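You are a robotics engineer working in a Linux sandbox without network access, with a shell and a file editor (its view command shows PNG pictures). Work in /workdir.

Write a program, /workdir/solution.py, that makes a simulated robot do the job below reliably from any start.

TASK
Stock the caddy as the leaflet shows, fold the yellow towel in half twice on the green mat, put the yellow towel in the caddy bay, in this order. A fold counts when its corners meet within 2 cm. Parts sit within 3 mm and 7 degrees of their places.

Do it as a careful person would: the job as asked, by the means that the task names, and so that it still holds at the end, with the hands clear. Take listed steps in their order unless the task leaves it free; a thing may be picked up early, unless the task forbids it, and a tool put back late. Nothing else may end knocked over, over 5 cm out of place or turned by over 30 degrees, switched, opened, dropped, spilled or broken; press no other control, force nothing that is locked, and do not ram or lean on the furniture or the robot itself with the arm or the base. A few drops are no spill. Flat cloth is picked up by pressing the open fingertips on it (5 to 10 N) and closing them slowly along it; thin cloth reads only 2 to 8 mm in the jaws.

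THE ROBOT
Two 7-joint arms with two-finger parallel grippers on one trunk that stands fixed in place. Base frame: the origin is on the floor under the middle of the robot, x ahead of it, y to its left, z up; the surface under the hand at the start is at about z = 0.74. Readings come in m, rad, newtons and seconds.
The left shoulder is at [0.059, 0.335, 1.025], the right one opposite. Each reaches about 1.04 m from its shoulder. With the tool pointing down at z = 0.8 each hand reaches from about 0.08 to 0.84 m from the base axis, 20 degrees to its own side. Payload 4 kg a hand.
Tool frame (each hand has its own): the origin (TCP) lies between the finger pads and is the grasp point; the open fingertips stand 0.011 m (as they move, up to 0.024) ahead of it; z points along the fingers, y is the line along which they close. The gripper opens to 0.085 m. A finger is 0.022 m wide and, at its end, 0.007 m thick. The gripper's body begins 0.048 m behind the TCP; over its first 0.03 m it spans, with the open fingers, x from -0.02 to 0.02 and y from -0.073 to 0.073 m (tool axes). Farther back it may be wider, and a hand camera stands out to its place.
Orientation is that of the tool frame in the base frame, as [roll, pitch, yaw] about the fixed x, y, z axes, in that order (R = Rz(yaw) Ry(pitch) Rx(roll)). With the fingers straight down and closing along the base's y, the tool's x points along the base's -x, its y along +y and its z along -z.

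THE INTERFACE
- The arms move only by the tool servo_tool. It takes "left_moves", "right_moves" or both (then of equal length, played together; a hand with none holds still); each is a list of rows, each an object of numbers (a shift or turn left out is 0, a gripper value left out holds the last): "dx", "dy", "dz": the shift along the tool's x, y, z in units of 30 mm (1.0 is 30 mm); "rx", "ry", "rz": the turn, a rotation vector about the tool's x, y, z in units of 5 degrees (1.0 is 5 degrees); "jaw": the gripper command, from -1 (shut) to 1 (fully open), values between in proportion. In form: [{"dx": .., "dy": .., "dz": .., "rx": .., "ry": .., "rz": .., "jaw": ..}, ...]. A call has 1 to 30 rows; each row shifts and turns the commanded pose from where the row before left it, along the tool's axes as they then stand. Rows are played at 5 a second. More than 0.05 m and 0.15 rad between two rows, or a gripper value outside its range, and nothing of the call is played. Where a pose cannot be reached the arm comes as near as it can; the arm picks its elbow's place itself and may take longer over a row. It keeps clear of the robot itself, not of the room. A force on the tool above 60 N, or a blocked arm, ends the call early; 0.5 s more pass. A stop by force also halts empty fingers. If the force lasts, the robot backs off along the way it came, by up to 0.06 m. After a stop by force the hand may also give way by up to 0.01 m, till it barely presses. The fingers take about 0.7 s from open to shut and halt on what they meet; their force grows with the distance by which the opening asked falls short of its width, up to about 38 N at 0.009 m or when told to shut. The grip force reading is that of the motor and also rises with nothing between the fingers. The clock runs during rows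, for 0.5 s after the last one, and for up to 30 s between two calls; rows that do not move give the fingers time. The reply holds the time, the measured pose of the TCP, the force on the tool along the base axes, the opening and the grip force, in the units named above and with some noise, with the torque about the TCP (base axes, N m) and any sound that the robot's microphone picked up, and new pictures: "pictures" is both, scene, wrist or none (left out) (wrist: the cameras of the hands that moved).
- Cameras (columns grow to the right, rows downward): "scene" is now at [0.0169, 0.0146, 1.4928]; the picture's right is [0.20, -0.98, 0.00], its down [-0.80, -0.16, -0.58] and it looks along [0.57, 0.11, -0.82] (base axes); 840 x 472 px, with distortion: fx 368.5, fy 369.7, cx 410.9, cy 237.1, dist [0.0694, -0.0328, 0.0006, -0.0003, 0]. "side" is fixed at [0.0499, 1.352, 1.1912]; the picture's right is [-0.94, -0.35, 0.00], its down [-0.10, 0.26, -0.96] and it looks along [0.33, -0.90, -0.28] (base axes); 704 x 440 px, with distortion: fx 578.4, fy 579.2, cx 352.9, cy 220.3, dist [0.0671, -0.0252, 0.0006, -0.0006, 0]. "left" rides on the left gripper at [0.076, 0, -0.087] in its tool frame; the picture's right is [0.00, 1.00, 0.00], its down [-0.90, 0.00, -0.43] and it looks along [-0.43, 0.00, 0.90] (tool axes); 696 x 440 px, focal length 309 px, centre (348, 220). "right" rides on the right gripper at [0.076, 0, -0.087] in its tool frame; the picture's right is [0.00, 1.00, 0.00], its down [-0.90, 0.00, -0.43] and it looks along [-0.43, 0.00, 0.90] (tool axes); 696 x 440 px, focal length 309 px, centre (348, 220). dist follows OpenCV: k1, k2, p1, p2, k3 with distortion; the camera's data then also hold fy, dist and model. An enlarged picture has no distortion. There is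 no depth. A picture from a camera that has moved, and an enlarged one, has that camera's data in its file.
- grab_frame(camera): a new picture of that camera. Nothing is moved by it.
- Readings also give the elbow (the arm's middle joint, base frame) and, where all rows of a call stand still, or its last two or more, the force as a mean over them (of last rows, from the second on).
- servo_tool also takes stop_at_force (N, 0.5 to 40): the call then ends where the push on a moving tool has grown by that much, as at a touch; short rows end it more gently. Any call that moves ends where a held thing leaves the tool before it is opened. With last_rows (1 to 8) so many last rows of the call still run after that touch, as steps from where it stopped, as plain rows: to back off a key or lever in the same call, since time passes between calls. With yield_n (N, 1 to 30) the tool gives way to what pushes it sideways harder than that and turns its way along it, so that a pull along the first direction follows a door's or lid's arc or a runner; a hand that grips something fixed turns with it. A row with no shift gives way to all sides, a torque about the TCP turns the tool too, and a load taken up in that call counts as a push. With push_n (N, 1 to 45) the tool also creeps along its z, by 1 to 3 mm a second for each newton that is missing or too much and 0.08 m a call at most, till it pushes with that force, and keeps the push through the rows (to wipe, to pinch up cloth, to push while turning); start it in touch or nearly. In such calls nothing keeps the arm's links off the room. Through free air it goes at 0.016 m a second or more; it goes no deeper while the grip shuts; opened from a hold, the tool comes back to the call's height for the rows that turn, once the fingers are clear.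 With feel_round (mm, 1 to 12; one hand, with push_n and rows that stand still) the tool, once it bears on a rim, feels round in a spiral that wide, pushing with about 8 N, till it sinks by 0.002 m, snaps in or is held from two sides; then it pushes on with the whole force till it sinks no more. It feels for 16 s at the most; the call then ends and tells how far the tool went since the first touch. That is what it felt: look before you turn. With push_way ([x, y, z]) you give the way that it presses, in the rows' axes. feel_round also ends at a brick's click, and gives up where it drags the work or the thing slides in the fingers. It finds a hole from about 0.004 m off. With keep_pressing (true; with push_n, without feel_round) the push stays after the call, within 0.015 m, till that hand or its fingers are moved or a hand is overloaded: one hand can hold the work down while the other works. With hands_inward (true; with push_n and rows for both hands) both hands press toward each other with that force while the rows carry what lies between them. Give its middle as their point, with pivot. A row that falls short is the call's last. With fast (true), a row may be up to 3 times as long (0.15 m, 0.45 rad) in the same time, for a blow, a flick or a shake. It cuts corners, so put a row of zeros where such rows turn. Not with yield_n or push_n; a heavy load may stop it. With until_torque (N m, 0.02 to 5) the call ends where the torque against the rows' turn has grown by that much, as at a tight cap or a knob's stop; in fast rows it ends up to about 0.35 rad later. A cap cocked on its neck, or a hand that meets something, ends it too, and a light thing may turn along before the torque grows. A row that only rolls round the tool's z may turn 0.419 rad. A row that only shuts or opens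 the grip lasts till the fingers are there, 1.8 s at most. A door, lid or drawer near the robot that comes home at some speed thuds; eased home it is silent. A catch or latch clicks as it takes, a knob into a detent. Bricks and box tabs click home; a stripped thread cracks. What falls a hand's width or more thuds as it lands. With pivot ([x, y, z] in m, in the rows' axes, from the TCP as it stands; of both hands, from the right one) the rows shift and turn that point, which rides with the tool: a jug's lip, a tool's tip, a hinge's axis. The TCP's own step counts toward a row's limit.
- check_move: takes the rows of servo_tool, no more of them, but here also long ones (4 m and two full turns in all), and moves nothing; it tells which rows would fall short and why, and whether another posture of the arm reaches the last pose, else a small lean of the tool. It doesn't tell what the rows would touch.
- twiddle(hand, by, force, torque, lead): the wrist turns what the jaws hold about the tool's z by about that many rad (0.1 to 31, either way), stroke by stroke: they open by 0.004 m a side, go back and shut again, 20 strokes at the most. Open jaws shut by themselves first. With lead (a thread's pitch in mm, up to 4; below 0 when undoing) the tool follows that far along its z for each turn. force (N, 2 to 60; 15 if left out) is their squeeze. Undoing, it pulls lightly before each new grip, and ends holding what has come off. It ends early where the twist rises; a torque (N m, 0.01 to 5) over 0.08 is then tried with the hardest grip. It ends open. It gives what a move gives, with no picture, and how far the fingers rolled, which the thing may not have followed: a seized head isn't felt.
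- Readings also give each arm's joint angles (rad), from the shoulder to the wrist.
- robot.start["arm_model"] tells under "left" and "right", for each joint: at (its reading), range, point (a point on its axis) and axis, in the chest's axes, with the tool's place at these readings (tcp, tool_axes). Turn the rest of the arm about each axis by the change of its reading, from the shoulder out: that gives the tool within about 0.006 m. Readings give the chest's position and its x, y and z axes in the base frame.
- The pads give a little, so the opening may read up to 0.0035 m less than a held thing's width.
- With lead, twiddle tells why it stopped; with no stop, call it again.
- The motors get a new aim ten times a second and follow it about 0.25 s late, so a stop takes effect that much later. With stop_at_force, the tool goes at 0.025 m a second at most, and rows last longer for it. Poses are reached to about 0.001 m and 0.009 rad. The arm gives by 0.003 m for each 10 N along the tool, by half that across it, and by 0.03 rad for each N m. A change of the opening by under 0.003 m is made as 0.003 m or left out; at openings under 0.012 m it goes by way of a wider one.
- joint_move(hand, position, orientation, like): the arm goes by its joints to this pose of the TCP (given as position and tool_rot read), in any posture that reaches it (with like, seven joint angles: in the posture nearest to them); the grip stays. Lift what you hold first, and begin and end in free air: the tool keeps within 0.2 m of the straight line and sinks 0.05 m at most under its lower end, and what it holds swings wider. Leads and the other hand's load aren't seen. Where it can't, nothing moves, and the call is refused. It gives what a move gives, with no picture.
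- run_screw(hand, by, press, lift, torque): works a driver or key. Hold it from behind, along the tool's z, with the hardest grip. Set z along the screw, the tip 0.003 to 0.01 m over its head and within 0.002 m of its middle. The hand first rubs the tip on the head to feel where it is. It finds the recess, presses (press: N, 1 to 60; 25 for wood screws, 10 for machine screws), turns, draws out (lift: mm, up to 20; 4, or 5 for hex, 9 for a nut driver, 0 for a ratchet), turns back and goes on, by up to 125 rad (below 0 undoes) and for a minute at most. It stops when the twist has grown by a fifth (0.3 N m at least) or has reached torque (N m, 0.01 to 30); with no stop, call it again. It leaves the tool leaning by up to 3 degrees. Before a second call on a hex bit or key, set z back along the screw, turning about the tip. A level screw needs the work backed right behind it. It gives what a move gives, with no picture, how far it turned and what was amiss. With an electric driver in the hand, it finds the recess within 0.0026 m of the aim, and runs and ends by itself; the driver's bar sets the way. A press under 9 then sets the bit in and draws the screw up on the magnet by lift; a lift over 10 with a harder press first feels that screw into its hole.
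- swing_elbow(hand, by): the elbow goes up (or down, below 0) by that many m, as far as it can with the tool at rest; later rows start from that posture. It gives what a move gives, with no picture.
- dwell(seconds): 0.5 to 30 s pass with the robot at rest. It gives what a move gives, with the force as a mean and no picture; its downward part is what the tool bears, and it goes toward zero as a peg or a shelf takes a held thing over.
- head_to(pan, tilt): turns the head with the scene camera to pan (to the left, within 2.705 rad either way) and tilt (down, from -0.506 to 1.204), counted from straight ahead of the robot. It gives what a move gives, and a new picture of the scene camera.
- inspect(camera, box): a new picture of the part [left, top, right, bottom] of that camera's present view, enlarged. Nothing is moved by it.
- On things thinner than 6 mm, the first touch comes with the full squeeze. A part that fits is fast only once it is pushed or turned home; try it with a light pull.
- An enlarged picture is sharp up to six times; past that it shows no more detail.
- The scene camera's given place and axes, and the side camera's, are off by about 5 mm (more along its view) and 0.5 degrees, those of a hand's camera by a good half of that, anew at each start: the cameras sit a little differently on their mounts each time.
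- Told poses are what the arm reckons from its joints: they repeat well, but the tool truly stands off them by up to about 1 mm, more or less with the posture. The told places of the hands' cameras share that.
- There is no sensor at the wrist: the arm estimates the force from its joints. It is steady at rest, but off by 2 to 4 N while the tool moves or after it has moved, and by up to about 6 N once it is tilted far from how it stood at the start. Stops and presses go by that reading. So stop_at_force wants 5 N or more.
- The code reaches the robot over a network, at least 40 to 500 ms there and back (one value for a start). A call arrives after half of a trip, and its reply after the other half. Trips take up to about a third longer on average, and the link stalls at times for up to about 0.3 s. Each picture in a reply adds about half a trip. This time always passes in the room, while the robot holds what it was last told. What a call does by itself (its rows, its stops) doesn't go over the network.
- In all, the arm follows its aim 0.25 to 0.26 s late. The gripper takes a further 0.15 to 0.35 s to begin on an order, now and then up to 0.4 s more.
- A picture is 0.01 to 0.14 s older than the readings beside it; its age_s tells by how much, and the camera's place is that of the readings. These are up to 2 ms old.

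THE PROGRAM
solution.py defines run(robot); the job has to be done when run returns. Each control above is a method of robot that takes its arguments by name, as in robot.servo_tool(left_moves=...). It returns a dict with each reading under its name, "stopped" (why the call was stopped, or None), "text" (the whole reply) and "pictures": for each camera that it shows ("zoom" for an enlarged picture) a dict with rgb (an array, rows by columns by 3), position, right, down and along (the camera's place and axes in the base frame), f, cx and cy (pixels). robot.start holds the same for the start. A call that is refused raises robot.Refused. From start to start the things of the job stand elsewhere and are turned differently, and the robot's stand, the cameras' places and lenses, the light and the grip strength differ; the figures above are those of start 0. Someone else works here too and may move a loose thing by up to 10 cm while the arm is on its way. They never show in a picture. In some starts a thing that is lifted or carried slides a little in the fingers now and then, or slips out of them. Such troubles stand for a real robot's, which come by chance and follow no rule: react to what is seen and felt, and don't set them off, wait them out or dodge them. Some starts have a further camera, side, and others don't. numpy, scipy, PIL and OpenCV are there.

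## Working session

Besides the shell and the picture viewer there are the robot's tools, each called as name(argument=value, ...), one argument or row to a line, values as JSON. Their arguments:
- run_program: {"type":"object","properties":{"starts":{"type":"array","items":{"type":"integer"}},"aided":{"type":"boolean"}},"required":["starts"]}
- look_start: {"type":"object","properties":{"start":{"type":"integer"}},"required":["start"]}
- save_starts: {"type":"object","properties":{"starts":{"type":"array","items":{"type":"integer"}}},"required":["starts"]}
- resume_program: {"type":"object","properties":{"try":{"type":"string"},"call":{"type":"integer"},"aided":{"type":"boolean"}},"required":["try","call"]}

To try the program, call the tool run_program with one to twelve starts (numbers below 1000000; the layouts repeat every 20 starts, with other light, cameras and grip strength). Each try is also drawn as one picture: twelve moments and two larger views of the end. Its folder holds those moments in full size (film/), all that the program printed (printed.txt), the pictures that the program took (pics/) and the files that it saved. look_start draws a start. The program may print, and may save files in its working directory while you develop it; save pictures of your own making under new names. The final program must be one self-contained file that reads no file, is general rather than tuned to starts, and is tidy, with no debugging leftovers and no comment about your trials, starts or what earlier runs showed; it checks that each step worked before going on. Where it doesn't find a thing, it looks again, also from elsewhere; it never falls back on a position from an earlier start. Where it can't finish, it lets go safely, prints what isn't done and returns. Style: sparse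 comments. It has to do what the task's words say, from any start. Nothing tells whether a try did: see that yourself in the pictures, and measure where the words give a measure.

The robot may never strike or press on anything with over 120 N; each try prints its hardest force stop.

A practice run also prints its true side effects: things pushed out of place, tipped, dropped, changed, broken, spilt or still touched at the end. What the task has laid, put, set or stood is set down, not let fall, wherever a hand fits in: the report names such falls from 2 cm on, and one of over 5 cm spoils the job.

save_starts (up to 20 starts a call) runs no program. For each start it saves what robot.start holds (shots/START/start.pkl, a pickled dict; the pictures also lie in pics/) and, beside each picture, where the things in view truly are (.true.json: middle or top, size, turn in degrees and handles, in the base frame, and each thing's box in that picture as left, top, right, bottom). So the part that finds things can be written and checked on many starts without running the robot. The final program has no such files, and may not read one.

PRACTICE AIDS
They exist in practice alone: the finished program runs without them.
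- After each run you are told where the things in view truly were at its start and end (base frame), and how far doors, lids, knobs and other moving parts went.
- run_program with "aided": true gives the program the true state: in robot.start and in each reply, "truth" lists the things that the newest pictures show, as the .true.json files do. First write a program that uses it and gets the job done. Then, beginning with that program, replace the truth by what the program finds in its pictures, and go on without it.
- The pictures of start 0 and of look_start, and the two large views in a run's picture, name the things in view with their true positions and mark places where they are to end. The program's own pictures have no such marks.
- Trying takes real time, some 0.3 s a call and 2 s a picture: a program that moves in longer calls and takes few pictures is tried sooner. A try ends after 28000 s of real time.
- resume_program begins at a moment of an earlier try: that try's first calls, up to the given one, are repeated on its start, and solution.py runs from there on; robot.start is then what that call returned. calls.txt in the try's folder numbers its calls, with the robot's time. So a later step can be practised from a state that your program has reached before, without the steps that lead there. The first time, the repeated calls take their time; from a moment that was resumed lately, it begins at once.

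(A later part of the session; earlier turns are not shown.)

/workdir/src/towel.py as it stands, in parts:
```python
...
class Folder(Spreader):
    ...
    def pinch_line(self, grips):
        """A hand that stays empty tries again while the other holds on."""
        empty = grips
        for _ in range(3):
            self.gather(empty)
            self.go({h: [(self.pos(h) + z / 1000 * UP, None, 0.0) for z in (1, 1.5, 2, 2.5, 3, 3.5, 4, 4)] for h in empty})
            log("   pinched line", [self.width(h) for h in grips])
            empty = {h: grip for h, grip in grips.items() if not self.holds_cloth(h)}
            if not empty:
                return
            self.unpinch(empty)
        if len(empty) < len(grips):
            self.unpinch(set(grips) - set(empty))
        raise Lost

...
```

run_program(
  starts=[0,1,2,3,4,5,6,7,8,9,10,11],
  aided=true,
)

```text
start 0: the program ran to its end; ended at 446 s after 195 calls; force stops 0; side effects: none; picture: runs/078_start0/film.png
truly, at the start (base frame, m): mix oil bottle middle [0.643, -0.261, 0.789], turned -168.0 degrees; mix oil bottle middle [0.756, -0.239, 0.789], turned 22.0 degrees; fuel stabilizer bottle middle [0.402, -0.228, 0.796], turned 96.0 degrees; grease jar middle [0.553, -0.246, 0.769], turned -61.0 degrees; plug socket middle [0.409, -0.165, 0.771], turned -177.0 degrees; long spark plug middle [0.46, -0.182, 0.787], turned 0.0 degrees; long spark plug middle [0.46, -0.23, 0.787], turned 0.0 degrees; tire gauge middle [0.46, -0.278, 0.808], turned 0.0 degrees; yellow towel middle [0.635, 0.331, 0.764], its own corners [[0.618, 0.339, 0.743], [0.616, 0.234, 0.75], [0.602, 0.24, 0.759], [0.692, 0.39, 0.743]], 24% lying open; green mat top [0.6, 0.335, 0.742], turned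 -90.0 degrees; caddy bay top [0.519, -0.01, 0.744], turned -90.0 degrees; tractor caddy middle [0.575, -0.01, 0.757], turned -90.0 degrees
truly, at the end (base frame, m): mix oil bottle middle [0.643, -0.261, 0.789], turned -168.0 degrees; mix oil bottle middle [0.756, -0.239, 0.789], turned 22.0 degrees; fuel stabilizer bottle middle [0.402, -0.228, 0.796], turned 96.0 degrees; grease jar middle [0.553, -0.246, 0.769], turned -61.0 degrees; plug socket middle [0.409, -0.165, 0.771], turned -177.0 degrees; long spark plug middle [0.46, -0.182, 0.787], turned 0.0 degrees; long spark plug middle [0.46, -0.23, 0.787], turned 0.0 degrees; tire gauge middle [0.46, -0.278, 0.808], turned 0.0 degrees; yellow towel middle [0.522, 0.002, 0.748], its own corners [[0.594, 0.084, 0.752], [0.595, 0.081, 0.749], [0.588, 0.073, 0.754], [0.575, 0.073, 0.749]], 27% lying open; green mat top [0.6, 0.335, 0.742], turned -90.0 degrees; caddy bay top [0.519, -0.01, 0.744], turned -90.0 degrees; tractor caddy middle [0.575, -0.01, 0.757], turned -90.0 degrees; leaflet middle [0.94, -0.102, 0.873], turned -86.0 degrees

start 1: the program ran to its end; ended at 522 s after 246 calls; force stops 0; side effects: none; picture: runs/078_start1/film.png
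truly, at the start (base frame, m): mix oil bottle middle [0.461, -0.372, 0.789], turned 104.0 degrees; mix oil bottle middle [0.66, -0.434, 0.789], turned -148.0 degrees; fuel stabilizer bottle middle [0.813, -0.373, 0.796], turned 88.0 degrees; grease jar middle [0.526, -0.448, 0.769], turned 173.0 degrees; plug socket middle [0.464, -0.263, 0.771], turned 51.0 degrees; long spark plug middle [0.51, -0.282, 0.787], turned 0.0 degrees; long spark plug middle [0.51, -0.33, 0.787], turned 0.0 degrees; tire gauge middle [0.51, -0.378, 0.808], turned 0.0 degrees; yellow towel middle [0.638, 0.208, 0.764], its own corners [[0.62, 0.221, 0.743], [0.601, 0.114, 0.764], [0.568, 0.138, 0.773], [0.711, 0.263, 0.743]], 24% lying open; green mat top [0.65, 0.235, 0.742], turned -90.0 degrees; caddy bay top [0.569, -0.11, 0.744], turned -90.0 degrees; tractor caddy middle [0.625, -0.11, 0.757], turned -90.0 degrees
truly, at the end (base frame, m): mix oil bottle middle [0.461, -0.372, 0.789], turned 104.0 degrees; mix oil bottle middle [0.66, -0.434, 0.789], turned -148.0 degrees; fuel stabilizer bottle middle [0.813, -0.373, 0.796], turned 88.0 degrees; grease jar middle [0.526, -0.448, 0.769], turned 173.0 degrees; plug socket middle [0.464, -0.263, 0.771], turned 51.0 degrees; long spark plug middle [0.51, -0.282, 0.787], turned 0.0 degrees; long spark plug middle [0.51, -0.33, 0.787], turned 0.0 degrees; tire gauge middle [0.51, -0.378, 0.808], turned 0.0 degrees; yellow towel middle [0.673, 0.235, 0.744], its own corners [[0.539, 0.403, 0.743], [0.749, 0.383, 0.757], [0.767, 0.067, 0.745], [0.53, 0.075, 0.743]], 87% lying open; green mat top [0.65, 0.235, 0.742], turned -90.0 degrees; caddy bay top [0.569, -0.11, 0.744], turned -90.0 degrees; tractor caddy middle [0.625, -0.11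, 0.757], turned -90.0 degrees

start 2: the program ran to its end; ended at 457 s after 211 calls; force stops 0; side effects: none; picture: runs/078_start2/film.png
truly, at the start (base frame, m): mix oil bottle middle [0.653, -0.395, 0.789], turned 4.0 degrees; mix oil bottle middle [0.807, -0.191, 0.789], turned 58.0 degrees; fuel stabilizer bottle middle [0.624, -0.325, 0.796], turned 168.0 degrees; grease jar middle [0.693, -0.293, 0.769], turned 135.0 degrees; plug socket middle [0.507, -0.323, 0.771], turned -20.0 degrees; long spark plug middle [0.46, -0.282, 0.787], turned 0.0 degrees; long spark plug middle [0.46, -0.33, 0.787], turned 0.0 degrees; tire gauge middle [0.46, -0.378, 0.808], turned 0.0 degrees; yellow towel middle [0.576, 0.245, 0.768], its own corners [[0.554, 0.264, 0.743], [0.529, 0.163, 0.757], [0.51, 0.177, 0.762], [0.645, 0.297, 0.743]], 19% lying open; caddy bay top [0.519, -0.11, 0.744], turned -90.0 degrees; tractor caddy middle [0.575, -0.11, 0.757], turned -90.0 degrees
truly, at the end (base frame, m): mix oil bottle middle [0.653, -0.395, 0.789], turned 4.0 degrees; mix oil bottle middle [0.807, -0.191, 0.789], turned 58.0 degrees; fuel stabilizer bottle middle [0.624, -0.325, 0.796], turned 168.0 degrees; grease jar middle [0.693, -0.293, 0.769], turned 135.0 degrees; plug socket middle [0.507, -0.323, 0.771], turned -20.0 degrees; long spark plug middle [0.46, -0.282, 0.787], turned 0.0 degrees; long spark plug middle [0.46, -0.33, 0.787], turned 0.0 degrees; tire gauge middle [0.46, -0.378, 0.808], turned 0.0 degrees; yellow towel middle [0.518, -0.102, 0.748], its own corners [[0.592, -0.023, 0.752], [0.593, -0.028, 0.745], [0.583, -0.033, 0.764], [0.582, -0.024, 0.752]], 26% lying open; green mat top [0.6, 0.235, 0.742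], turned -90.0 degrees; caddy bay top [0.519, -0.11, 0.744], turned -90.0 degrees; tractor caddy middle [0.575, -0.11, 0.757], turned -90.0 degrees

start 3: the program ran to its end; ended at 528 s after 242 calls; force stops 0; side effects: none; picture: runs/078_start3/film.png
truly, at the start (base frame, m): mix oil bottle middle [0.481, -0.371, 0.789], turned 1.0 degrees; mix oil bottle middle [0.593, -0.341, 0.789], turned -35.0 degrees; fuel stabilizer bottle middle [0.368, -0.379, 0.796], turned -148.0 degrees; grease jar middle [0.669, -0.241, 0.769], turned -125.0 degrees; plug socket middle [0.524, -0.264, 0.771], turned 54.0 degrees; long spark plug middle [0.36, -0.232, 0.787], turned 0.0 degrees; long spark plug middle [0.36, -0.28, 0.787], turned 0.0 degrees; tire gauge middle [0.36, -0.328, 0.808], turned 0.0 degrees; yellow towel middle [0.514, 0.246, 0.762], its own corners [[0.49, 0.266, 0.743], [0.498, 0.161, 0.782], [0.457, 0.155, 0.785], [0.597, 0.281, 0.743]], 25% lying open; green mat top [0.5, 0.285, 0.742], turned -90.0 degrees; caddy bay top [0.419, -0.06, 0.744], turned -90.0 degrees; tractor caddy middle [0.475, -0.06, 0.757], turned -90.0 degrees
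truly, at the end (base frame, m): mix oil bottle middle [0.481, -0.371, 0.789], turned 1.0 degrees; mix oil bottle middle [0.593, -0.341, 0.789], turned -35.0 degrees; fuel stabilizer bottle middle [0.368, -0.379, 0.796], turned -148.0 degrees; grease jar middle [0.669, -0.241, 0.769], turned -125.0 degrees; plug socket middle [0.524, -0.264, 0.771], turned 54.0 degrees; long spark plug middle [0.36, -0.232, 0.787], turned 0.0 degrees; long spark plug middle [0.36, -0.28, 0.787], turned 0.0 degrees; tire gauge middle [0.36, -0.328, 0.808], turned 0.0 degrees; yellow towel middle [0.496, 0.263, 0.744], its own corners [[0.338, 0.408, 0.743], [0.35, 0.126, 0.75], [0.658, 0.118, 0.743], [0.643, 0.403, 0.751]], 97% lying open; green mat top [0.5, 0.285, 0.742], turned -90.0 degrees; caddy bay top [0.465, -0.045, 0.744], turned -96.0 degrees; tractor caddy middle [0.521, -0.051, 0.757], turned -96.0 degrees

start 4: the program ran to its end; ended at 536 s after 248 calls; force stops 0; side effects: none; picture: runs/078_start4/film.png
truly, at the start (base frame, m): mix oil bottle middle [0.617, -0.389, 0.789], turned 90.0 degrees; mix oil bottle middle [0.659, -0.239, 0.789], turned -87.0 degrees; fuel stabilizer bottle middle [0.513, -0.258, 0.796], turned -172.0 degrees; grease jar middle [0.514, -0.319, 0.769], turned -75.0 degrees; plug socket middle [0.605, -0.235, 0.771], turned 163.0 degrees; long spark plug middle [0.41, -0.232, 0.787], turned 0.0 degrees; long spark plug middle [0.41, -0.28, 0.787], turned 0.0 degrees; tire gauge middle [0.41, -0.328, 0.808], turned 0.0 degrees; yellow towel middle [0.576, 0.344, 0.768], its own corners [[0.552, 0.361, 0.743], [0.539, 0.26, 0.747], [0.533, 0.268, 0.769], [0.636, 0.412, 0.743]], 20% lying open; green mat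 top [0.55, 0.285, 0.742], turned -90.0 degrees; caddy bay top [0.469, -0.06, 0.744], turned -90.0 degrees; tractor caddy middle [0.525, -0.06, 0.757], turned -90.0 degrees; leaflet middle [0.866, -0.181, 0.873], turned -94.0 degrees
truly, at the end (base frame, m): mix oil bottle middle [0.617, -0.389, 0.789], turned 90.0 degrees; mix oil bottle middle [0.659, -0.239, 0.789], turned -87.0 degrees; fuel stabilizer bottle middle [0.513, -0.258, 0.796], turned -172.0 degrees; grease jar middle [0.514, -0.319, 0.769], turned -75.0 degrees; plug socket middle [0.605, -0.235, 0.771], turned 163.0 degrees; long spark plug middle [0.41, -0.232, 0.787], turned 0.0 degrees; long spark plug middle [0.41, -0.28, 0.787], turned 0.0 degrees; tire gauge middle [0.41, -0.328, 0.808], turned 0.0 degrees; yellow towel middle [0.586, 0.261, 0.745], its own corners [[0.756, 0.126, 0.743], [0.49, 0.107, 0.757], [0.421, 0.395, 0.756], [0.707, 0.43, 0.743]], 92% lying open; green mat top [0.55, 0.285, 0.742], turned -90.0 degrees; caddy bay top [0.469, -0.06, 0.744], turned -90.0 degrees; tractor caddy middle [0.525, -0.06, 0.757], turned -90.0 degrees

start 5: the program ran to its end; ended at 537 s after 238 calls; force stops 0; side effects: none; picture: runs/078_start5/film.png
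truly, at the start (base frame, m): mix oil bottle middle [0.64, -0.379, 0.789], turned -80.0 degrees; mix oil bottle middle [0.653, -0.511, 0.789], turned 44.0 degrees; fuel stabilizer bottle middle [0.559, -0.399, 0.796], turned 6.0 degrees; grease jar middle [0.352, -0.54, 0.769], turned -150.0 degrees; plug socket middle [0.421, -0.457, 0.771], turned 124.0 degrees; long spark plug middle [0.36, -0.382, 0.787], turned 0.0 degrees; long spark plug middle [0.36, -0.43, 0.787], turned 0.0 degrees; tire gauge middle [0.36, -0.478, 0.808], turned 0.0 degrees; yellow towel middle [0.468, 0.172, 0.764], its own corners [[0.45, 0.198, 0.743], [0.419, 0.077, 0.778], [0.403, 0.109, 0.769], [0.565, 0.206, 0.743]], 26% lying open; green mat top [0.5, 0.135, 0.742], turned -90.0 degrees; caddy bay top [0.419, -0.21, 0.744], turned -90.0 degrees; tractor caddy middle [0.475, -0.21, 0.757], turned -90.0 degrees
truly, at the end (base frame, m): mix oil bottle middle [0.64, -0.379, 0.789], turned -80.0 degrees; mix oil bottle middle [0.653, -0.511, 0.789], turned 44.0 degrees; fuel stabilizer bottle middle [0.559, -0.399, 0.796], turned 6.0 degrees; grease jar middle [0.352, -0.54, 0.769], turned -150.0 degrees; plug socket middle [0.421, -0.457, 0.771], turned 124.0 degrees; long spark plug middle [0.36, -0.382, 0.787], turned 0.0 degrees; long spark plug middle [0.36, -0.43, 0.787], turned 0.0 degrees; tire gauge middle [0.36, -0.478, 0.808], turned 0.0 degrees; yellow towel middle [0.529, 0.133, 0.744], its own corners [[0.674, -0.03, 0.746], [0.382, -0.027, 0.743], [0.388, 0.301, 0.743], [0.675, 0.273, 0.758]], 97% lying open; green mat top [0.5, 0.135, 0.742], turned -90.0 degrees; caddy bay top [0.419, -0.21, 0.744], turned -90.0 degrees; tractor caddy middle [0.475, -0.21,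 0.757], turned -90.0 degrees

start 6: the program ran to its end; ended at 305 s after 151 calls; force stops 0; side effects: none; picture: runs/078_start6/film.png
truly, at the start (base frame, m): mix oil bottle middle [0.484, -0.225, 0.789], turned 4.0 degrees; mix oil bottle middle [0.43, -0.312, 0.789], turned -73.0 degrees; fuel stabilizer bottle middle [0.51, -0.312, 0.796], turned -76.0 degrees; grease jar middle [0.656, -0.226, 0.769], turned 61.0 degrees; plug socket middle [0.626, -0.304, 0.771], turned 137.0 degrees; long spark plug middle [0.36, -0.232, 0.787], turned 0.0 degrees; long spark plug middle [0.36, -0.28, 0.787], turned 0.0 degrees; tire gauge middle [0.36, -0.328, 0.808], turned 0.0 degrees; yellow towel middle [0.538, 0.258, 0.764], its own corners [[0.508, 0.277, 0.743], [0.517, 0.155, 0.777], [0.472, 0.218, 0.779], [0.624, 0.315, 0.743]], 24% lying open; green mat top [0.5, 0.285, 0.742], turned -90.0 degrees; caddy bay top [0.419, -0.06, 0.744], turned -90.0 degrees; tractor caddy middle [0.475, -0.06, 0.757], turned -90.0 degrees
truly, at the end (base frame, m): mix oil bottle middle [0.484, -0.225, 0.789], turned 4.0 degrees; mix oil bottle middle [0.43, -0.312, 0.789], turned -73.0 degrees; fuel stabilizer bottle middle [0.51, -0.312, 0.796], turned -76.0 degrees; grease jar middle [0.656, -0.226, 0.769], turned 61.0 degrees; plug socket middle [0.626, -0.304, 0.771], turned 137.0 degrees; long spark plug middle [0.36, -0.232, 0.787], turned 0.0 degrees; long spark plug middle [0.36, -0.28, 0.787], turned 0.0 degrees; tire gauge middle [0.36, -0.328, 0.808], turned 0.0 degrees; yellow towel middle [0.428, -0.055, 0.748], its own corners [[0.509, 0.012, 0.749], [0.506, 0.002, 0.761], [0.508, 0.013, 0.745], [0.508, 0.015, 0.748]],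 26% lying open; green mat top [0.5, 0.285, 0.742], turned -90.0 degrees; caddy bay top [0.419, -0.06, 0.744], turned -90.0 degrees; tractor caddy middle [0.475, -0.06, 0.757], turned -90.0 degrees; leaflet middle [0.829, -0.175, 0.873], turned -82.0 degrees

start 7: the program ran to its end; ended at 523 s after 241 calls; force stops 0; side effects: none; picture: runs/078_start7/film.png
truly, at the start (base frame, m): mix oil bottle middle [0.442, -0.335, 0.789], turned -63.0 degrees; mix oil bottle middle [0.577, -0.186, 0.789], turned -117.0 degrees; fuel stabilizer bottle middle [0.526, -0.339, 0.796], turned -91.0 degrees; grease jar middle [0.51, -0.231, 0.769], turned -170.0 degrees; plug socket middle [0.308, -0.17, 0.771], turned 0.0 degrees; long spark plug middle [0.36, -0.182, 0.787], turned 0.0 degrees; long spark plug middle [0.36, -0.23, 0.787], turned 0.0 degrees; tire gauge middle [0.36, -0.278, 0.808], turned 0.0 degrees; yellow towel middle [0.529, 0.277, 0.76], its own corners [[0.533, 0.291, 0.743], [0.453, 0.226, 0.746], [0.455, 0.21, 0.757], [0.662, 0.313, 0.744]], 28% lying open; green mat top [0.5, 0.335, 0.742], turned -90.0 degrees; caddy bay top [0.419, -0.01, 0.744], turned -90.0 degrees; tractor caddy middle [0.475, -0.01, 0.757], turned -90.0 degrees; leaflet middle [0.828, -0.079, 0.873], turned -98.0 degrees
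truly, at the end (base frame, m): mix oil bottle middle [0.442, -0.335, 0.789], turned -63.0 degrees; mix oil bottle middle [0.577, -0.186, 0.789], turned -117.0 degrees; fuel stabilizer bottle middle [0.526, -0.339, 0.796], turned -91.0 degrees; grease jar middle [0.51, -0.231, 0.769], turned -170.0 degrees; plug socket middle [0.308, -0.17, 0.771], turned 0.0 degrees; long spark plug middle [0.36, -0.182, 0.787], turned 0.0 degrees; long spark plug middle [0.36, -0.23, 0.787], turned 0.0 degrees; tire gauge middle [0.36, -0.278, 0.808], turned 0.0 degrees; yellow towel middle [0.587, 0.344, 0.752], its own corners [[0.67, 0.191, 0.751], [0.521, 0.293, 0.748], [0.71, 0.457, 0.762], [0.488, 0.396, 0.743]], 34% lying open; green mat top [0.5, 0.335, 0.742], turned -90.0 degrees; caddy bay top [0.419, -0.01, 0.744], turned -90.0 degrees; tractor caddy middle [0.475, -0.01, 0.757], turned -90.0 degrees; leaflet middle [0.828, -0.079, 0.873], turned -98.0 degrees

start 8: the program ran to its end; ended at 493 s after 223 calls; force stops 0; side effects: none; picture: runs/078_start8/film.png
truly, at the start (base frame, m): mix oil bottle middle [0.571, -0.223, 0.789], turned -146.0 degrees; mix oil bottle middle [0.35, -0.217, 0.789], turned -45.0 degrees; fuel stabilizer bottle middle [0.486, -0.24, 0.796], turned 133.0 degrees; grease jar middle [0.667, -0.335, 0.769], turned 144.0 degrees; plug socket middle [0.485, -0.39, 0.771], turned 5.0 degrees; long spark plug middle [0.41, -0.232, 0.787], turned 0.0 degrees; long spark plug middle [0.41, -0.28, 0.787], turned 0.0 degrees; tire gauge middle [0.41, -0.328, 0.808], turned 0.0 degrees; yellow towel middle [0.613, 0.236, 0.763], its own corners [[0.589, 0.254, 0.743], [0.564, 0.139, 0.768], [0.552, 0.18, 0.773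], [0.699, 0.285, 0.743]], 24% lying open; green mat top [0.55, 0.285, 0.742], turned -90.0 degrees; caddy bay top [0.469, -0.06, 0.744], turned -90.0 degrees; tractor caddy middle [0.525, -0.06, 0.757], turned -90.0 degrees
truly, at the end (base frame, m): mix oil bottle middle [0.571, -0.223, 0.789], turned -146.0 degrees; mix oil bottle middle [0.35, -0.217, 0.789], turned -45.0 degrees; fuel stabilizer bottle middle [0.486, -0.24, 0.796], turned 133.0 degrees; grease jar middle [0.667, -0.335, 0.769], turned 144.0 degrees; plug socket middle [0.485, -0.39, 0.771], turned 5.0 degrees; long spark plug middle [0.41, -0.232, 0.787], turned 0.0 degrees; long spark plug middle [0.41, -0.28, 0.787], turned 0.0 degrees; tire gauge middle [0.41, -0.328, 0.808], turned 0.0 degrees; yellow towel middle [0.471, -0.057, 0.748], its own corners [[0.547, 0.024, 0.754], [0.547, 0.006, 0.745], [0.539, 0.017, 0.76], [0.531, 0.022, 0.756]], 27% lying open; green mat top [0.55, 0.285, 0.742], turned -90.0 degrees; caddy bay top [0.469, -0.06, 0.744], turned -90.0 degrees; tractor caddy middle [0.525, -0.06, 0.757], turned -90.0 degrees; leaflet middle [0.894, -0.124, 0.873], turned -91.0 degrees

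start 9: the program ran to its end; ended at 565 s after 261 calls; force stops 0; side effects: none; picture: runs/078_start9/film.png
truly, at the start (base frame, m): mix oil bottle middle [0.531, -0.394, 0.789], turned 168.0 degrees; mix oil bottle middle [0.428, -0.384, 0.789], turned -172.0 degrees; fuel stabilizer bottle middle [0.61, -0.5, 0.796], turned 11.0 degrees; grease jar middle [0.677, -0.365, 0.769], turned -105.0 degrees; plug socket middle [0.35, -0.535, 0.771], turned -89.0 degrees; long spark plug middle [0.36, -0.382, 0.787], turned 0.0 degrees; long spark plug middle [0.36, -0.43, 0.787], turned 0.0 degrees; tire gauge middle [0.36, -0.478, 0.808], turned 0.0 degrees; yellow towel middle [0.54, 0.152, 0.762], its own corners [[0.523, 0.165, 0.743], [0.498, 0.055, 0.775], [0.495, 0.051, 0.782], [0.634, 0.211, 0.743]], 27% lying open; green mat top [0.5, 0.135, 0.742], turned -90.0 degrees; caddy bay top [0.419, -0.21, 0.744], turned -90.0 degrees; tractor caddy middle [0.475, -0.21, 0.757], turned -90.0 degrees
truly, at the end (base frame, m): mix oil bottle middle [0.531, -0.394, 0.789], turned 168.0 degrees; mix oil bottle middle [0.428, -0.384, 0.789], turned -172.0 degrees; fuel stabilizer bottle middle [0.61, -0.5, 0.796], turned 11.0 degrees; grease jar middle [0.677, -0.365, 0.769], turned -105.0 degrees; plug socket middle [0.35, -0.535, 0.771], turned -89.0 degrees; long spark plug middle [0.36, -0.382, 0.787], turned 0.0 degrees; long spark plug middle [0.36, -0.43, 0.787], turned 0.0 degrees; tire gauge middle [0.36, -0.478, 0.808], turned 0.0 degrees; yellow towel middle [0.526, 0.122, 0.751], its own corners [[0.634, 0.185, 0.745], [0.438, 0.201, 0.743], [0.346, 0.149, 0.748], [0.52, 0.174, 0.759]], 39% lying open; green mat top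 [0.5, 0.135, 0.742], turned -90.0 degrees; caddy bay top [0.419, -0.21, 0.744], turned -90.0 degrees; tractor caddy middle [0.475, -0.21, 0.757], turned -90.0 degrees; leaflet middle [0.83, -0.299, 0.873], turned -93.0 degrees

start 10: the program ran to its end; ended at 539 s after 259 calls; force stops 0; side effects: none; picture: runs/078_start10/film.png
truly, at the start (base frame, m): mix oil bottle middle [0.46, -0.238, 0.789], turned -170.0 degrees; mix oil bottle middle [0.539, -0.357, 0.789], turned 48.0 degrees; fuel stabilizer bottle middle [0.474, -0.36, 0.796], turned -10.0 degrees; grease jar middle [0.371, -0.373, 0.769], turned 135.0 degrees; plug socket middle [0.271, -0.398, 0.771], turned -79.0 degrees; long spark plug middle [0.31, -0.232, 0.787], turned 0.0 degrees; long spark plug middle [0.31, -0.28, 0.787], turned 0.0 degrees; tire gauge middle [0.31, -0.328, 0.808], turned 0.0 degrees; yellow towel middle [0.5, 0.298, 0.766], its own corners [[0.487, 0.302, 0.743], [0.51, 0.2, 0.781], [0.452, 0.229, 0.75], [0.556, 0.335, 0.743]], 20% lying open; green mat top [0.45, 0.285, 0.742], turned -90.0 degrees; caddy bay top [0.369, -0.06, 0.744], turned -90.0 degrees; tractor caddy middle [0.425, -0.06, 0.757], turned -90.0 degrees; leaflet middle [0.789, -0.165, 0.873], turned -93.0 degrees
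truly, at the end (base frame, m): mix oil bottle middle [0.46, -0.238, 0.789], turned -170.0 degrees; mix oil bottle middle [0.539, -0.357, 0.789], turned 48.0 degrees; fuel stabilizer bottle middle [0.474, -0.36, 0.796], turned -10.0 degrees; grease jar middle [0.371, -0.373, 0.769], turned 135.0 degrees; plug socket middle [0.271, -0.398, 0.771], turned -79.0 degrees; long spark plug middle [0.31, -0.232, 0.787], turned 0.0 degrees; long spark plug middle [0.31, -0.28, 0.787], turned 0.0 degrees; tire gauge middle [0.31, -0.328, 0.808], turned 0.0 degrees; yellow towel middle [0.521, 0.234, 0.745], its own corners [[0.647, 0.403, 0.748], [0.699, 0.14, 0.762], [0.409, 0.062, 0.757], [0.354, 0.344, 0.746]], 94% lying open; green mat top [0.45, 0.285, 0.742], turned -90.0 degrees; caddy bay top [0.369, -0.06, 0.744], turned -90.0 degrees; tractor caddy middle [0.425, -0.06, 0.757], turned -90.0 degrees; leaflet middle [0.789, -0.165, 0.873], turned -93.0 degrees

start 11: the program ran to its end; ended at 542 s after 255 calls; force stops 0; side effects: none; picture: runs/078_start11/film.png
truly, at the start (base frame, m): mix oil bottle middle [0.43, -0.413, 0.789], turned -91.0 degrees; mix oil bottle middle [0.627, -0.289, 0.789], turned 109.0 degrees; fuel stabilizer bottle middle [0.312, -0.324, 0.796], turned -90.0 degrees; grease jar middle [0.463, -0.35, 0.769], turned -178.0 degrees; plug socket middle [0.561, -0.346, 0.771], turned -46.0 degrees; long spark plug middle [0.36, -0.282, 0.787], turned 0.0 degrees; long spark plug middle [0.36, -0.33, 0.787], turned 0.0 degrees; tire gauge middle [0.36, -0.378, 0.808], turned 0.0 degrees; yellow towel middle [0.484, 0.249, 0.763], its own corners [[0.473, 0.273, 0.743], [0.4, 0.192, 0.754], [0.422, 0.182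, 0.775], [0.602, 0.299, 0.743]], 26% lying open; green mat top [0.5, 0.235, 0.742], turned -90.0 degrees; caddy bay top [0.419, -0.11, 0.744], turned -90.0 degrees; leaflet middle [0.799, -0.227, 0.873], turned -92.0 degrees; tractor caddy middle [0.475, -0.11, 0.757], turned -90.0 degrees
truly, at the end (base frame, m): mix oil bottle middle [0.43, -0.413, 0.789], turned -91.0 degrees; mix oil bottle middle [0.627, -0.289, 0.789], turned 109.0 degrees; fuel stabilizer bottle middle [0.312, -0.324, 0.796], turned -90.0 degrees; grease jar middle [0.463, -0.35, 0.769], turned -178.0 degrees; plug socket middle [0.561, -0.346, 0.771], turned -46.0 degrees; long spark plug middle [0.36, -0.282, 0.787], turned 0.0 degrees; long spark plug middle [0.36, -0.33, 0.787], turned 0.0 degrees; tire gauge middle [0.36, -0.378, 0.808], turned 0.0 degrees; yellow towel middle [0.521, 0.227, 0.744], its own corners [[0.358, 0.089, 0.743], [0.376, 0.377, 0.755], [0.681, 0.365, 0.754], [0.678, 0.078, 0.752]], 97% lying open; green mat top [0.5, 0.235, 0.742], turned -90.0 degrees; caddy bay top [0.419, -0.11, 0.744], turned -90.0 degrees; tractor caddy middle [0.475, -0.11, 0.757], turned -90.0 degrees; leaflet middle [0.799, -0.227, 0.873], turned -92.0 degrees
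```

```bash
cd /workdir; for d in $(ls -d runs/078_start* | sort -t t -k3 -n); do echo "## ${d##*start}"; grep -E '^===.*folds [12]|LOST|NOT|NO TIP|gaps|half|square|nudge|pinched line|pinched \[.*\].*XX' $d/log.txt | grep -v "gaps now\|gaps pushed\|gaps end" | sed -E 's/^=== ([0-9]+) ([0-9]+)\.[0-9]* folds ([0-9]) area ([0-9.]+) box (.*) short (\[[0-9, ]+\]) stray ([0-9]+).*/@\1 t\2 f\3 \5 \6/; s/, /,/g; s/   */ /; s/pinched line/p/; s/0\.00([0-9])/\1./g' | cut -c1-330 | tr '\n' ' ' | sed 's/ gaps /\n  /g' ; echo; done
```

```text
## 0
 p [2.,2.3] 
  fold1 [((0,1),[-4,-2,1]),((3,2),[0,-2,3])] @9 t347 f1 [155,332] [5,7,1,1]  half top [-1,-1] tip [-5,-3] tips 6  half top [-2,-1] tip [-8,3] tips 2  p [2.3,2.] 
  fold2 max 18 [(1,[0,0,4]),(3,[6,-14,5]),(0,[-4,0,7]),(2,[-1,-3,18])] @10 t397 f2 [155,171] [3,4,7,7]  square [155,171] depth 2  square top [-3,-8] tips 2 all 9 tip [-3,-1] 
  clamped max 17 [(1,[0,0,5]),(3,[-5,-13,5]),(0,[4,1,7]),(2,[-3,0,13])] 
  over max 17 [(1,[0,0,4]),(3,[-5,-14,5]),(0,[4,0,7]),(2,[-7,-3,14])] 
  down max 23 [(3,[0,0,7]),(1,[5,21,9]),(0,[8,21,11]),(2,[-4,14,14])] 
  in bay max 23 [(3,[0,0,7]),(1,[5,21,9]),(0,[8,21,11]),(2,[-3,13,14])]  square [159,167] depth -2  square top [-12,-7] tips 2 all 14 tip [2,-2]  nudge [5,10] 
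  in bay max 22 [(1,[0,0,7]),(3,[-8,-20,7]),(0,[3,-1,10]),(2,[-8,-7,12])]  square [160,168] depth -2  square top [-11,-8] tips 2 all 14 tip [1,-2] 
## 1
 p [2.4,2.4] 
  fold1 [((1,0),[-8,2,2]),((2,3),[-3,5,4])] @6 t237 f1 [156,332] [6,9,1,1]  half top [0,-3] tip [-7,1] tips 2  half top [-1,-3] tip [-8,-2] tips 8  p [0.0,2.]  p [3.2,2.] 
  fold2 [((0,3),[-2,-26,3]),((1,2),[-15,-9,11])] @7 t290 f2 [200,209] [60,6,1,1]  square [200,209] depth 15 LOST False [2.4,0.0] [([467,413,1136],[1,-48,0],array([-1. ,-1. , 1.1]),(-1.5724202085562229,array([0.,0.])),(-1.572596246248445,array([-3.59624,-1.99353]))),([467,68,1137],[0,47,1],array([0.1,2. ,0. ]),(-1.3151716764851151,array([0.,0.])),(-1.3162925993868915,array([0.04081043,0.07161405])))] clock: 353.0  p [2.8,3.6] 
  fold1 [((0,1),[-29,-21,10]),((3,2),[1,-11,2])] @12 t480 f1 [166,337] [21,8,1,1]  half top [-2,-11] tip [-13,-20] tips 35 
## 2
 p [2.4,2.4] 
  fold1 [((0,1),[-1,-6,15]),((3,2),[-2,-1,9])] @12 t379 f1 [157,333] [6,10,1,1]  half top [-2,-1] tip [-6,-3] tips 4  half top [-2,-2] tip [-10,-1] tips 2  p [1.9,6.4] 
  fold2 max 16 [(1,[0,0,1]),(0,[-5,0,5]),(3,[0,-1,6]),(2,[1,-2,17])] @13 t426 f2 [154,172] [2,3,1,6]  square [154,172] depth 1  square top [-5,-2] tips 2 all 6 tip [0,-3] 
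  clamped max 18 [(1,[0,0,1]),(0,[5,-1,6]),(3,[0,-2,7]),(2,[-6,-1,18])] 
  over max 16 [(1,[0,0,1]),(0,[5,0,6]),(3,[-1,-3,7]),(2,[-7,-1,15])] 
  down max 21 [(1,[0,0,3]),(0,[4,-1,10]),(3,[3,-11,10]),(2,[-6,-10,21])] 
  in bay max 22 [(1,[0,0,3]),(0,[5,-1,10]),(3,[4,-11,10]),(2,[-5,-10,22])]  square [159,167] depth -2  square top [-7,-8] tips 2 all 11 tip [1,-1] 
## 3
 p [1.9,1.9] 
  fold1 [((2,1),[-2,-9,6]),((3,0),[2,-4,8])] @6 t252 f1 [169,303] [5,7,4,1]  half top [0,-4] tip [-5,-3] tips 2  half top [-6,-1] tip [-9,2] tips 6  p [0.0,3.6]  p [0.8,3.6] 
  fold2 max 46 [(1,[0,0,1]),(2,[-20,-21,1]),(3,[-14,-3,1]),(0,[-20,23,14])] @7 t303 f2 [167,172] [35,5,8,5]  square [167,172] depth 9  square top [-28,-11] tips 47 all 62 tip [-37,-14] 
## 4
 p [2.,2.] 
  fold1 [((0,1),[-2,-5,0]),((3,2),[3,-1,5])] @9 t315 f1 [156,331] [5,7,1,0]  half top [2,-4] tip [-6,-1] tips 6  half top [-3,-1] tip [-8,0] tips 6  p [2.4,3.1] 
  fold2 [((1,2),[-15,8,3]),((0,3),[-2,12,0])] @10 t356 f2 [190,214] [2,64,2,2]  square [190,214] depth 28 
## 5
 p [2.9,2.9] 
  fold1 [((1,2),[2,4,0]),((3,0),[0,2,2])] @8 t301 f1 [170,301] [5,7,2,1]  half top [0,-6] tip [-6,-2] tips 4  half top [-2,-2] tip [-6,-3] tips 2  p [1.7,1.7] 
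  fold2 max 34 [(2,[0,0,1]),(1,[7,-14,9]),(3,[-2,-16,10]),(0,[-6,-29,17])] @9 t346 f2 [154,179] [16,13,1,7]  square [154,179] depth -1  square top [-4,-25] tips 4 all 26 tip [-4,-6]  nudge [23,0] @10 t360 f2 [154,167] [5,14,5,3]  square [154,167] depth 1  square top [-30,-18] tips 2 all 35 tip [-3,-2] LOST True [2.,3.5] [([471,97,1114],[-20,-7,-11],array([ 1.3, 1.5,-1.4]),(3.037560658276074,array([-0.22793165,-0.19505682])),(3.0664021485860364,array([-0.24755959,-0.15518622]))),([376,124,1128],[-6,14,3],array([-0.4, 3.3, 0. ]),(3.032519944220685,array([0.22793165,0.19505682])),(3.0760804868652105,array([0.22759973,0.19190662] 
## 6
 p [3.2,2.4] 
  fold1 [((3,2),[-3,1,4]),((0,1),[1,0,11])] @7 t227 f1 [161,331] [7,10,2,2]  half top [-8,-2] tip [-8,-3] tips 2  half top [-3,-1] tip [-9,-4] tips 2  p [2.,6.4] 
  fold2 max 19 [(2,[0,0,1]),(3,[-6,-3,4]),(0,[-1,-2,6]),(1,[1,-9,18])] @8 t273 f2 [155,175] [5,5,6,5]  square [155,175] depth 6  square top [-6,-6] tips 8 all 9 tip [-4,-5] 
  clamped max 18 [(2,[0,0,1]),(3,[6,-3,4]),(0,[1,-1,6]),(1,[-8,-2,15])] 
  over max 15 [(2,[0,0,1]),(3,[2,1,3]),(0,[-4,2,4]),(1,[-10,0,12])] 
  down max 20 [(2,[0,0,3]),(3,[1,0,6]),(0,[-1,1,7]),(1,[-12,-2,19])] 
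  in bay max 20 [(2,[0,0,3]),(3,[2,0,6]),(0,[-1,1,7]),(1,[-11,-2,19])]  square [150,169] depth -3  square top [-8,-3] tips 4 all 9 tip [0,0] 
## 7
 p [2.1,2.3] 
  fold1 [((3,0),[0,9,1]),((1,2),[-2,-8,4])] @8 t288 f1 [172,305] [7,9,3,2]  half top [-4,-3] tip [-8,-1] tips 2  half top [0,-2] tip [-10,-2] tips 2  p [2.1,2.1] 
  fold2 max 26 [(0,[0,0,8]),(3,[14,-4,9]),(2,[4,-24,16]),(1,[5,-9,18])] @9 t341 f2 [161,169] [2,5,8,9]  square [161,169] depth 3  square top [-3,-23] tips 2 all 23 tip [-3,-2]  nudge [21,1] @10 t355 f2 [158,179] [6,9,8,8]  square [158,179] depth 3  square top [-5,-11] tips 20 all 20 tip [-8,-6] LOST True [3.2,2.8] [([679,377,861],[5,4,-267],array([-0.3, 0.2, 0.7]),(-2.789959585964305,array([0.14,0. ])),(-2.7929565241284484,array([-1.3866 ,-0.14889794]))),([427,273,853],[3,4,-275],array([0.7,0.1,0.7]),(-2.5356055328783067,array([0.21,0.35])),(-2.5371231426460894,array([0.01355074,0.13373123])))] clock: 415.8 NOT THERE NOT THERE NOT THERE NOT THERE NOT THERE NOT THERE NOT THERE NOT THERE NOT THERE NOT THERE NOT THERE 
## 8
 p [2.4,2.7] 
  fold1 [((0,1),[-1,-7,9]),((3,2),[-3,-7,5])] @11 t385 f1 [160,333] [8,8,1,3]  half top [0,-5] tip [-10,-2] tips 6  half top [-2,-1] tip [-10,1] tips 1  p [0.0,3.9]  p [3.9,3.9] 
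  fold2 max 43 [(1,[0,0,1]),(0,[-25,-6,10]),(3,[-17,-23,15]),(2,[-31,-26,16])] @12 t444 f2 [164,177] [8,12,3,4]  square [164,177] depth 4  square top [-2,-19] tips 2 all 19 tip [-9,-4]  nudge [17,0] @13 t457 f2 [160,175] [8,6,0,4]  square [160,175] depth 1  square top [-2,-8] tips 12 all 12 tip [-7,-4] 
  clamped max 25 [(1,[0,0,1]),(0,[23,-1,4]),(3,[18,-14,10]),(2,[18,-6,12])] 
  over max 21 [(1,[0,0,1]),(0,[19,0,3]),(3,[13,-13,11]),(2,[9,-2,14])] 
  down max 25 [(1,[0,0,3]),(0,[17,0,13]),(3,[15,-16,15]),(2,[9,-9,18])] 
  in bay max 25 [(1,[0,0,3]),(0,[18,0,12]),(3,[16,-16,14]),(2,[11,-8,18])]  square [160,173] depth 0  square top [-7,-7] tips 2 all 10 tip [1,-2] 
## 9
 p [2.3,2.3] 
  fold1 [((1,2),[-1,1,16]),((0,3),[1,8,13])] @5 t213 f1 [169,307] [4,4,2,1]  half top [-1,-3] tip [-6,2] tips 2  half top [-3,-5] tip [-5,1] tips 2  p [2.1,0.0]  p [2.1,3.1] 
  fold2 [((2,3),[-2,-18,8]),((0,1),[0,6,0])] @6 t272 f2 [205,209] [1,73,2,3]  square [205,209] depth 29  p [2.3,2.3] 
  fold1 [((2,1),[-3,-5,9]),((3,0),[0,-2,3])] @11 t455 f1 [169,303] [7,5,2,1]  half top [-2,-2] tip [-7,-3] tips 4  half top [-8,-2] tip [-3,-1] tips 4  p [0.0,2.1]  p [0.0,2.1]  p [3.1,2.1] 
  fold2 max 70 [(1,[0,0,1]),(2,[-31,-2,3]),(3,[-31,-13,5]),(0,[-50,-48,10])] @12 t525 f2 [172,189] [8,6,5,29]  square [172,189] depth 11  square top [-1004,-84] tips 52 all 1025 tip [-30,-7] LOST True [2.3,2.1] [([420,111,1125],[-20,-1,0],array([ 2.5, 3.6,-1.6]),(-3.0624695950331247,array([-0.13434605,-0.14815917])),(-3.0672128484001,array([-0.10324546,-0.15405348]))),([336,92,1127],[21,-2,2],array([-3.7,-5.3,-1.1]),(-3.0597091242875596,array([0.13434605,0.14815917])),(-3.0860590216930603,array([0.10492897,0.1560138 
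## 10
 p [2.3,4.3] 
  fold1 [((0,1),[0,13,3]),((2,3),[30,-14,0])] @6 t208 f1 [168,343] [4,18,1,2]  half top [-1,-1] tip [-5,-2] tips 4  half top [-2,-10] tip [-10,-16] tips 33 
## 11
 p [2.9,2.3] 
  fold1 [((3,0),[-2,-11,16]),((2,1),[10,7,5])] @11 t367 f1 [172,302] [3,7,2,1]  half top [1,-4] tip [-4,0] tips 4  half top [2,-20] tip [-9,0] tips 3  nudge [-16,-8] @12 t380 f1 [170,310] [16,13,4,1]  half top [-1,-10] tip [-17,-3] tips 22  half top [-2,-10] tip [-3,-12] tips 17  p [2.,4.1] 
  fold2 [((0,1),[7,-10,10]),((2,3),[31,-35,0])] @13 t423 f2 [202,210] [104,9,1,1]  square [202,210] depth 40 
```

```bash
cd /workdir; ls -d runs/* | sed 's/runs.//; s/_start/ /' | awk '{a[$1]=a[$1]" "$2} END{for(k in a) print k":"a[k]}' | sort | tr '\n' ';' | cut -c1-3000; echo; ls -lt --time-style=+%H:%M exp | awk '{print $6,$7}' | tr '\n' ' '; grep -h '^def ' exp/t*.py exp/u*.py exp/v*.py exp/w*.py exp/p*.py exp/q*.py exp/s*.py exp/e*.py | sort | uniq -c | sort -rn | awk '{$1="";print}' | tr '\n' ' ' | cut -c1-3000
```

```text
002: 5;003: 5;004: 0 3 5;005: 0 1 2 3 4 5 6 7;006: 3;007: 3;008: 3;009: 3;010: 0 1 10 11 2 3 4 5 6 7 8 9;011: 9;012: 9;013: 0;014: 0 1 10 11 2 3 4 5 6 7 8 9;015: 9;016: 9;017: 9;018: 9;019: 20 21 22 23 24 25 26 27 28 29 30 31;020: 32 33;021: 0 1 10 11 2 3 4 5 6 7 8 9;022: 2;023: 2;024: 2;025: 2;026: 10;027: 10;028: 10;029: 10;030: 10;031: 10;032: 10;033: 10;034: 10;035: 10;036: 10;037: 10;038: 10;039: 10;040: 0 1 10 11 2 3 4 5 6 7 8 9;041: 2;042: 2;043: 2;044: 2;045: 2;046: 7;047: 8;048: 8;049: 8;050: 8;051: 8;052: 8;053: 8;054: 8;055: 0 1 10 11 2 3 4 5 6 7 8 9;056: 6;057: 6;058: 6;059: 6;060: 0 1 10 11 2 3 4 5 6 7 8 9;061: 6;062: 6;063: 6;064: 6;065: 0 1 10 11 2 3 4 5 6 7 8 9;066: 5;067: 7;068: 7;069: 0 1 10 11 2 3 4 5 6 7 8 9;070: 7;071: 7;072: 5;073: 5;074: 5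;075: 7;076: 10 11 12 13 14 15 16 17 18 19 8 9;077: 7;078: 0 1 10 11 2 3 4 5 6 7 8 9;

  06:38 s4.py 06:38 dbg.py 06:26 r2.py 06:15 s3.py 06:06 s2.py 05:22 res2.py 05:11 s1.py 04:39 points.json 04:03 q3.py 03:53 q2.py 03:42 q1.py 03:06 p1.py 03:01 p2.py 02:27 i5.py 02:13 i4.py 02:00 i3.py 01:55 i2.py 01:52 i1.py 01:27 w3.py 01:13 w2.py 00:50 w1.py 00:50 res.py 00:28 r3.py 00:21 v8.py 00:21 carry.py 00:10 v7.py 00:06 v6.py 00:00 v5.py 23:53 v4.py 23:43 v3.py 23:06 v2.py 23:02 v1.py 22:41 u9.py 22:34 u8.py 22:28 u7.py 22:24 u6.py 22:13 u5.py 22:06 u4.py 21:53 u3.py 21:53 prim.py 21:44 u2.py 21:36 u1.py 20:53 r1.py 20:22 e12.py 20:22 t11.py 20:16 e11.py 20:12 e10.py 20:12 t10.py 20:02 t9.py 20:02 e9.py 19:48 t8.py 19:37 e7.py 19:30 e6.py 19:30 t5.py 19:20 e5.py 19:02 e4.py 18:43 e3.py 18:38 e2.py 18:34 e1.py  def run(robot):  def survey(b, mat):  def side_look(b, name, xy):  def shake_out(b, cloth, mat, posts, i):  def holds(cloth, hand, corner, closing, posts, then=0.0, w=PINCH):  def zoom(b, h, name, box=(148, 100, 548, 400)):  def tips_of(b, h):  def spread(b, mat, grips, inward, n, together, tag):  def spread(b, mat, grips, inward, n, corners, tag, fold=None):  def release(b, hands, away, sweep=0.02, w=0.045):  def pinch(b, grips, inward, w=PINCH, force=6):  def pinch(b, grips, inward, together):  def pair(cloth, mat, posts, a, c, ia, ic, beta=np.pi / 2):  def pair(cloth, mat, posts, a, c, ia, ic, beta):  def outward_ways(self, hand, *a, **k):  def look(b, mat, tag):  def lay(b, bar, tail, way, half, low):  def clamp(self, grips):  def clamp(b, grips):  def zoom(b, name):  def zoom(b, h, name):  def trace(b, tag, order=(1, 2, 3, 0), box=(258, 215, 438, 330)):  def trace(b, tag, box=(258, 215, 438, 330), pic=True):  def tr(b, tag, box=(248, 150, 448, 290)):  def tr(b, tag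):  def spread_of(b):  def spine_op(b, grips, length, end, way, tag, z=MAT, inward=None, w=0.04, drag=0.02):  def spine_grips(P, closing, posts):  def slip_out(self, way):  def shot(b, name):  def second_fold(b, mat, cloth, frac, lean):  def release(b, way, w, sweep, z=0.0):  def regrip(b, cloth, far, diagonal):  def plough_fold(self, cloth):  def plough(b, grips, inward, w, force=5, step=0.006, rise=(0.001, 0.0015, 0.002, 0.0025, 0.003, 0.0035, 0.004, 0.006, 0.012), pics=None, over=0.9, wend=0.014):  def peek(b, name, p, cam="right", half=0.06):  def open_pleats(self, *a):  def one_hand(b, p, closing, lean=0.0, hand="left"):  def let_go(b, way, w=0.02, sweep=0.015):  def lane(b, cloth, k, out_k, along):  def iron(b, h, start, end, z=0.005):  def hang_lay(b, mat, k, d, side):  def grips_for(spots, posts, w, margin, tilt=0.07, lift=0.0):  def grip_ways(hand, outer, closing, w, tilt, posts, swing=0.0):  def grip_pose(outer, closing, w, yaw, tilt, side):  def grab(b, specs, swing=0.0, push=5):  def fold_two(b, mat, posts, cloth):  def fold_one(b, mat, posts, il, ir):  def fold2(self, grips, length):  def extreme(cloth, d):  def exposure(b, grip):  def edge_grip(edge, inward, yaw, tilt, w, margin, side=0.0):  def corners(b):  def combed(b, cloth, tilts):  def clamp(b, grips, stack):  def carry(b, mat, cloth, e, bay):  def carry(b, bay, posts, cloth): 
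```

```bash
cd /workdir; for r in 055 065 069 073; do echo "#### $r"; grep -H "gaps fold2" runs/${r}_start*/log.txt | sed 's/runs.//; s/.log.txt: *gaps fold2//; s/, /,/g' | cut -c1-120; done
```

```text
#### 055
055_start1 max 14 [(3,[0,0,1]),(2,[-6,4,3]),(1,[-4,-9,4]),(0,[-3,-2,15])]
055_start10 max 16 [(1,[0,0,1]),(3,[-15,5,2]),(2,[-8,6,3]),(0,[-13,2,5])]
055_start11 max 32 [(1,[0,0,3]),(2,[-28,12,7]),(3,[-25,15,11]),(0,[-22,11,23])]
055_start2 max 34 [(0,[0,0,1]),(1,[6,1,2]),(3,[30,-16,3]),(2,[9,-3,21])]
055_start3 max 31 [(0,[0,0,1]),(3,[18,5,1]),(1,[25,19,3]),(2,[11,10,11])]
055_start5 max 33 [(2,[0,0,1]),(1,[11,-13,3]),(0,[-7,7,5]),(3,[8,-7,31])]
055_start6 max 13 [(3,[0,0,1]),(0,[-7,4,4]),(1,[-11,4,6]),(2,[-9,6,9])]
055_start7 max 18 [(1,[0,0,1]),(2,[7,1,1]),(0,[-7,3,5]),(3,[3,-10,13])]
055_start9 max 46 [(0,[0,0,4]),(2,[27,-24,7]),(1,[40,20,10]),(3,[2,15,10])]
#### 065
065_start10 [((3,2),[-8,18,4]),((1,0),[52,-97,1])]
065_start11 [((0,3),[39,-16,0]),((1,2),[36,23,20])]
065_start2 max 88 [(0,[0,0,1]),(1,[13,-16,1]),(2,[8,72,1]),(3,[28,42,18])]
065_start5 [((1,0),[-10,4,2]),((2,3),[-16,22,0])]
065_start7 [((3,2),[-41,-18,3]),((0,1),[-12,-9,0])]
065_start9 max 62 [(0,[0,0,1]),(1,[-42,-45,9]),(2,[-60,-3,11]),(3,[-30,11,12])]
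#### 069
069_start1 max 23 [(2,[0,0,4]),(1,[-10,2,6]),(3,[-3,-20,7]),(0,[-12,1,8])]
069_start10 max 25 [(0,[0,0,1]),(1,[-15,-3,1]),(2,[-16,9,3]),(3,[7,9,3])]
069_start10 max 37 [(0,[0,0,1]),(2,[37,4,1]),(3,[31,2,1]),(1,[25,-10,7])]
069_start11 max 14 [(0,[0,0,1]),(3,[9,2,1]),(1,[1,4,11]),(2,[2,6,13])]
069_start11 max 20 [(2,[0,0,3]),(3,[-6,-1,4]),(1,[12,-7,11]),(0,[-2,-1,13])]
069_start2 max 18 [(2,[0,0,1]),(3,[15,4,2]),(1,[-1,1,3]),(0,[1,0,13])]
069_start4 max 17 [(3,[0,0,1]),(0,[-10,-1,4]),(1,[-11,2,12]),(2,[-10,3,14])]
069_start6 max 28 [(2,[0,0,1]),(3,[-2,-4,2]),(1,[25,-11,3]),(0,[3,0,9])]
069_start7 max 29 [(3,[0,0,1]),(1,[-16,-4,2]),(2,[-14,-1,2]),(0,[-10,-12,25])]
069_start9 max 21 [(0,[0,0,1]),(2,[14,-16,1]),(1,[3,-13,3]),(3,[3,-2,11])]
#### 073
073_start5 [((0,1),[-5,-7,2]),((2,3),[1,-6,1])]
```

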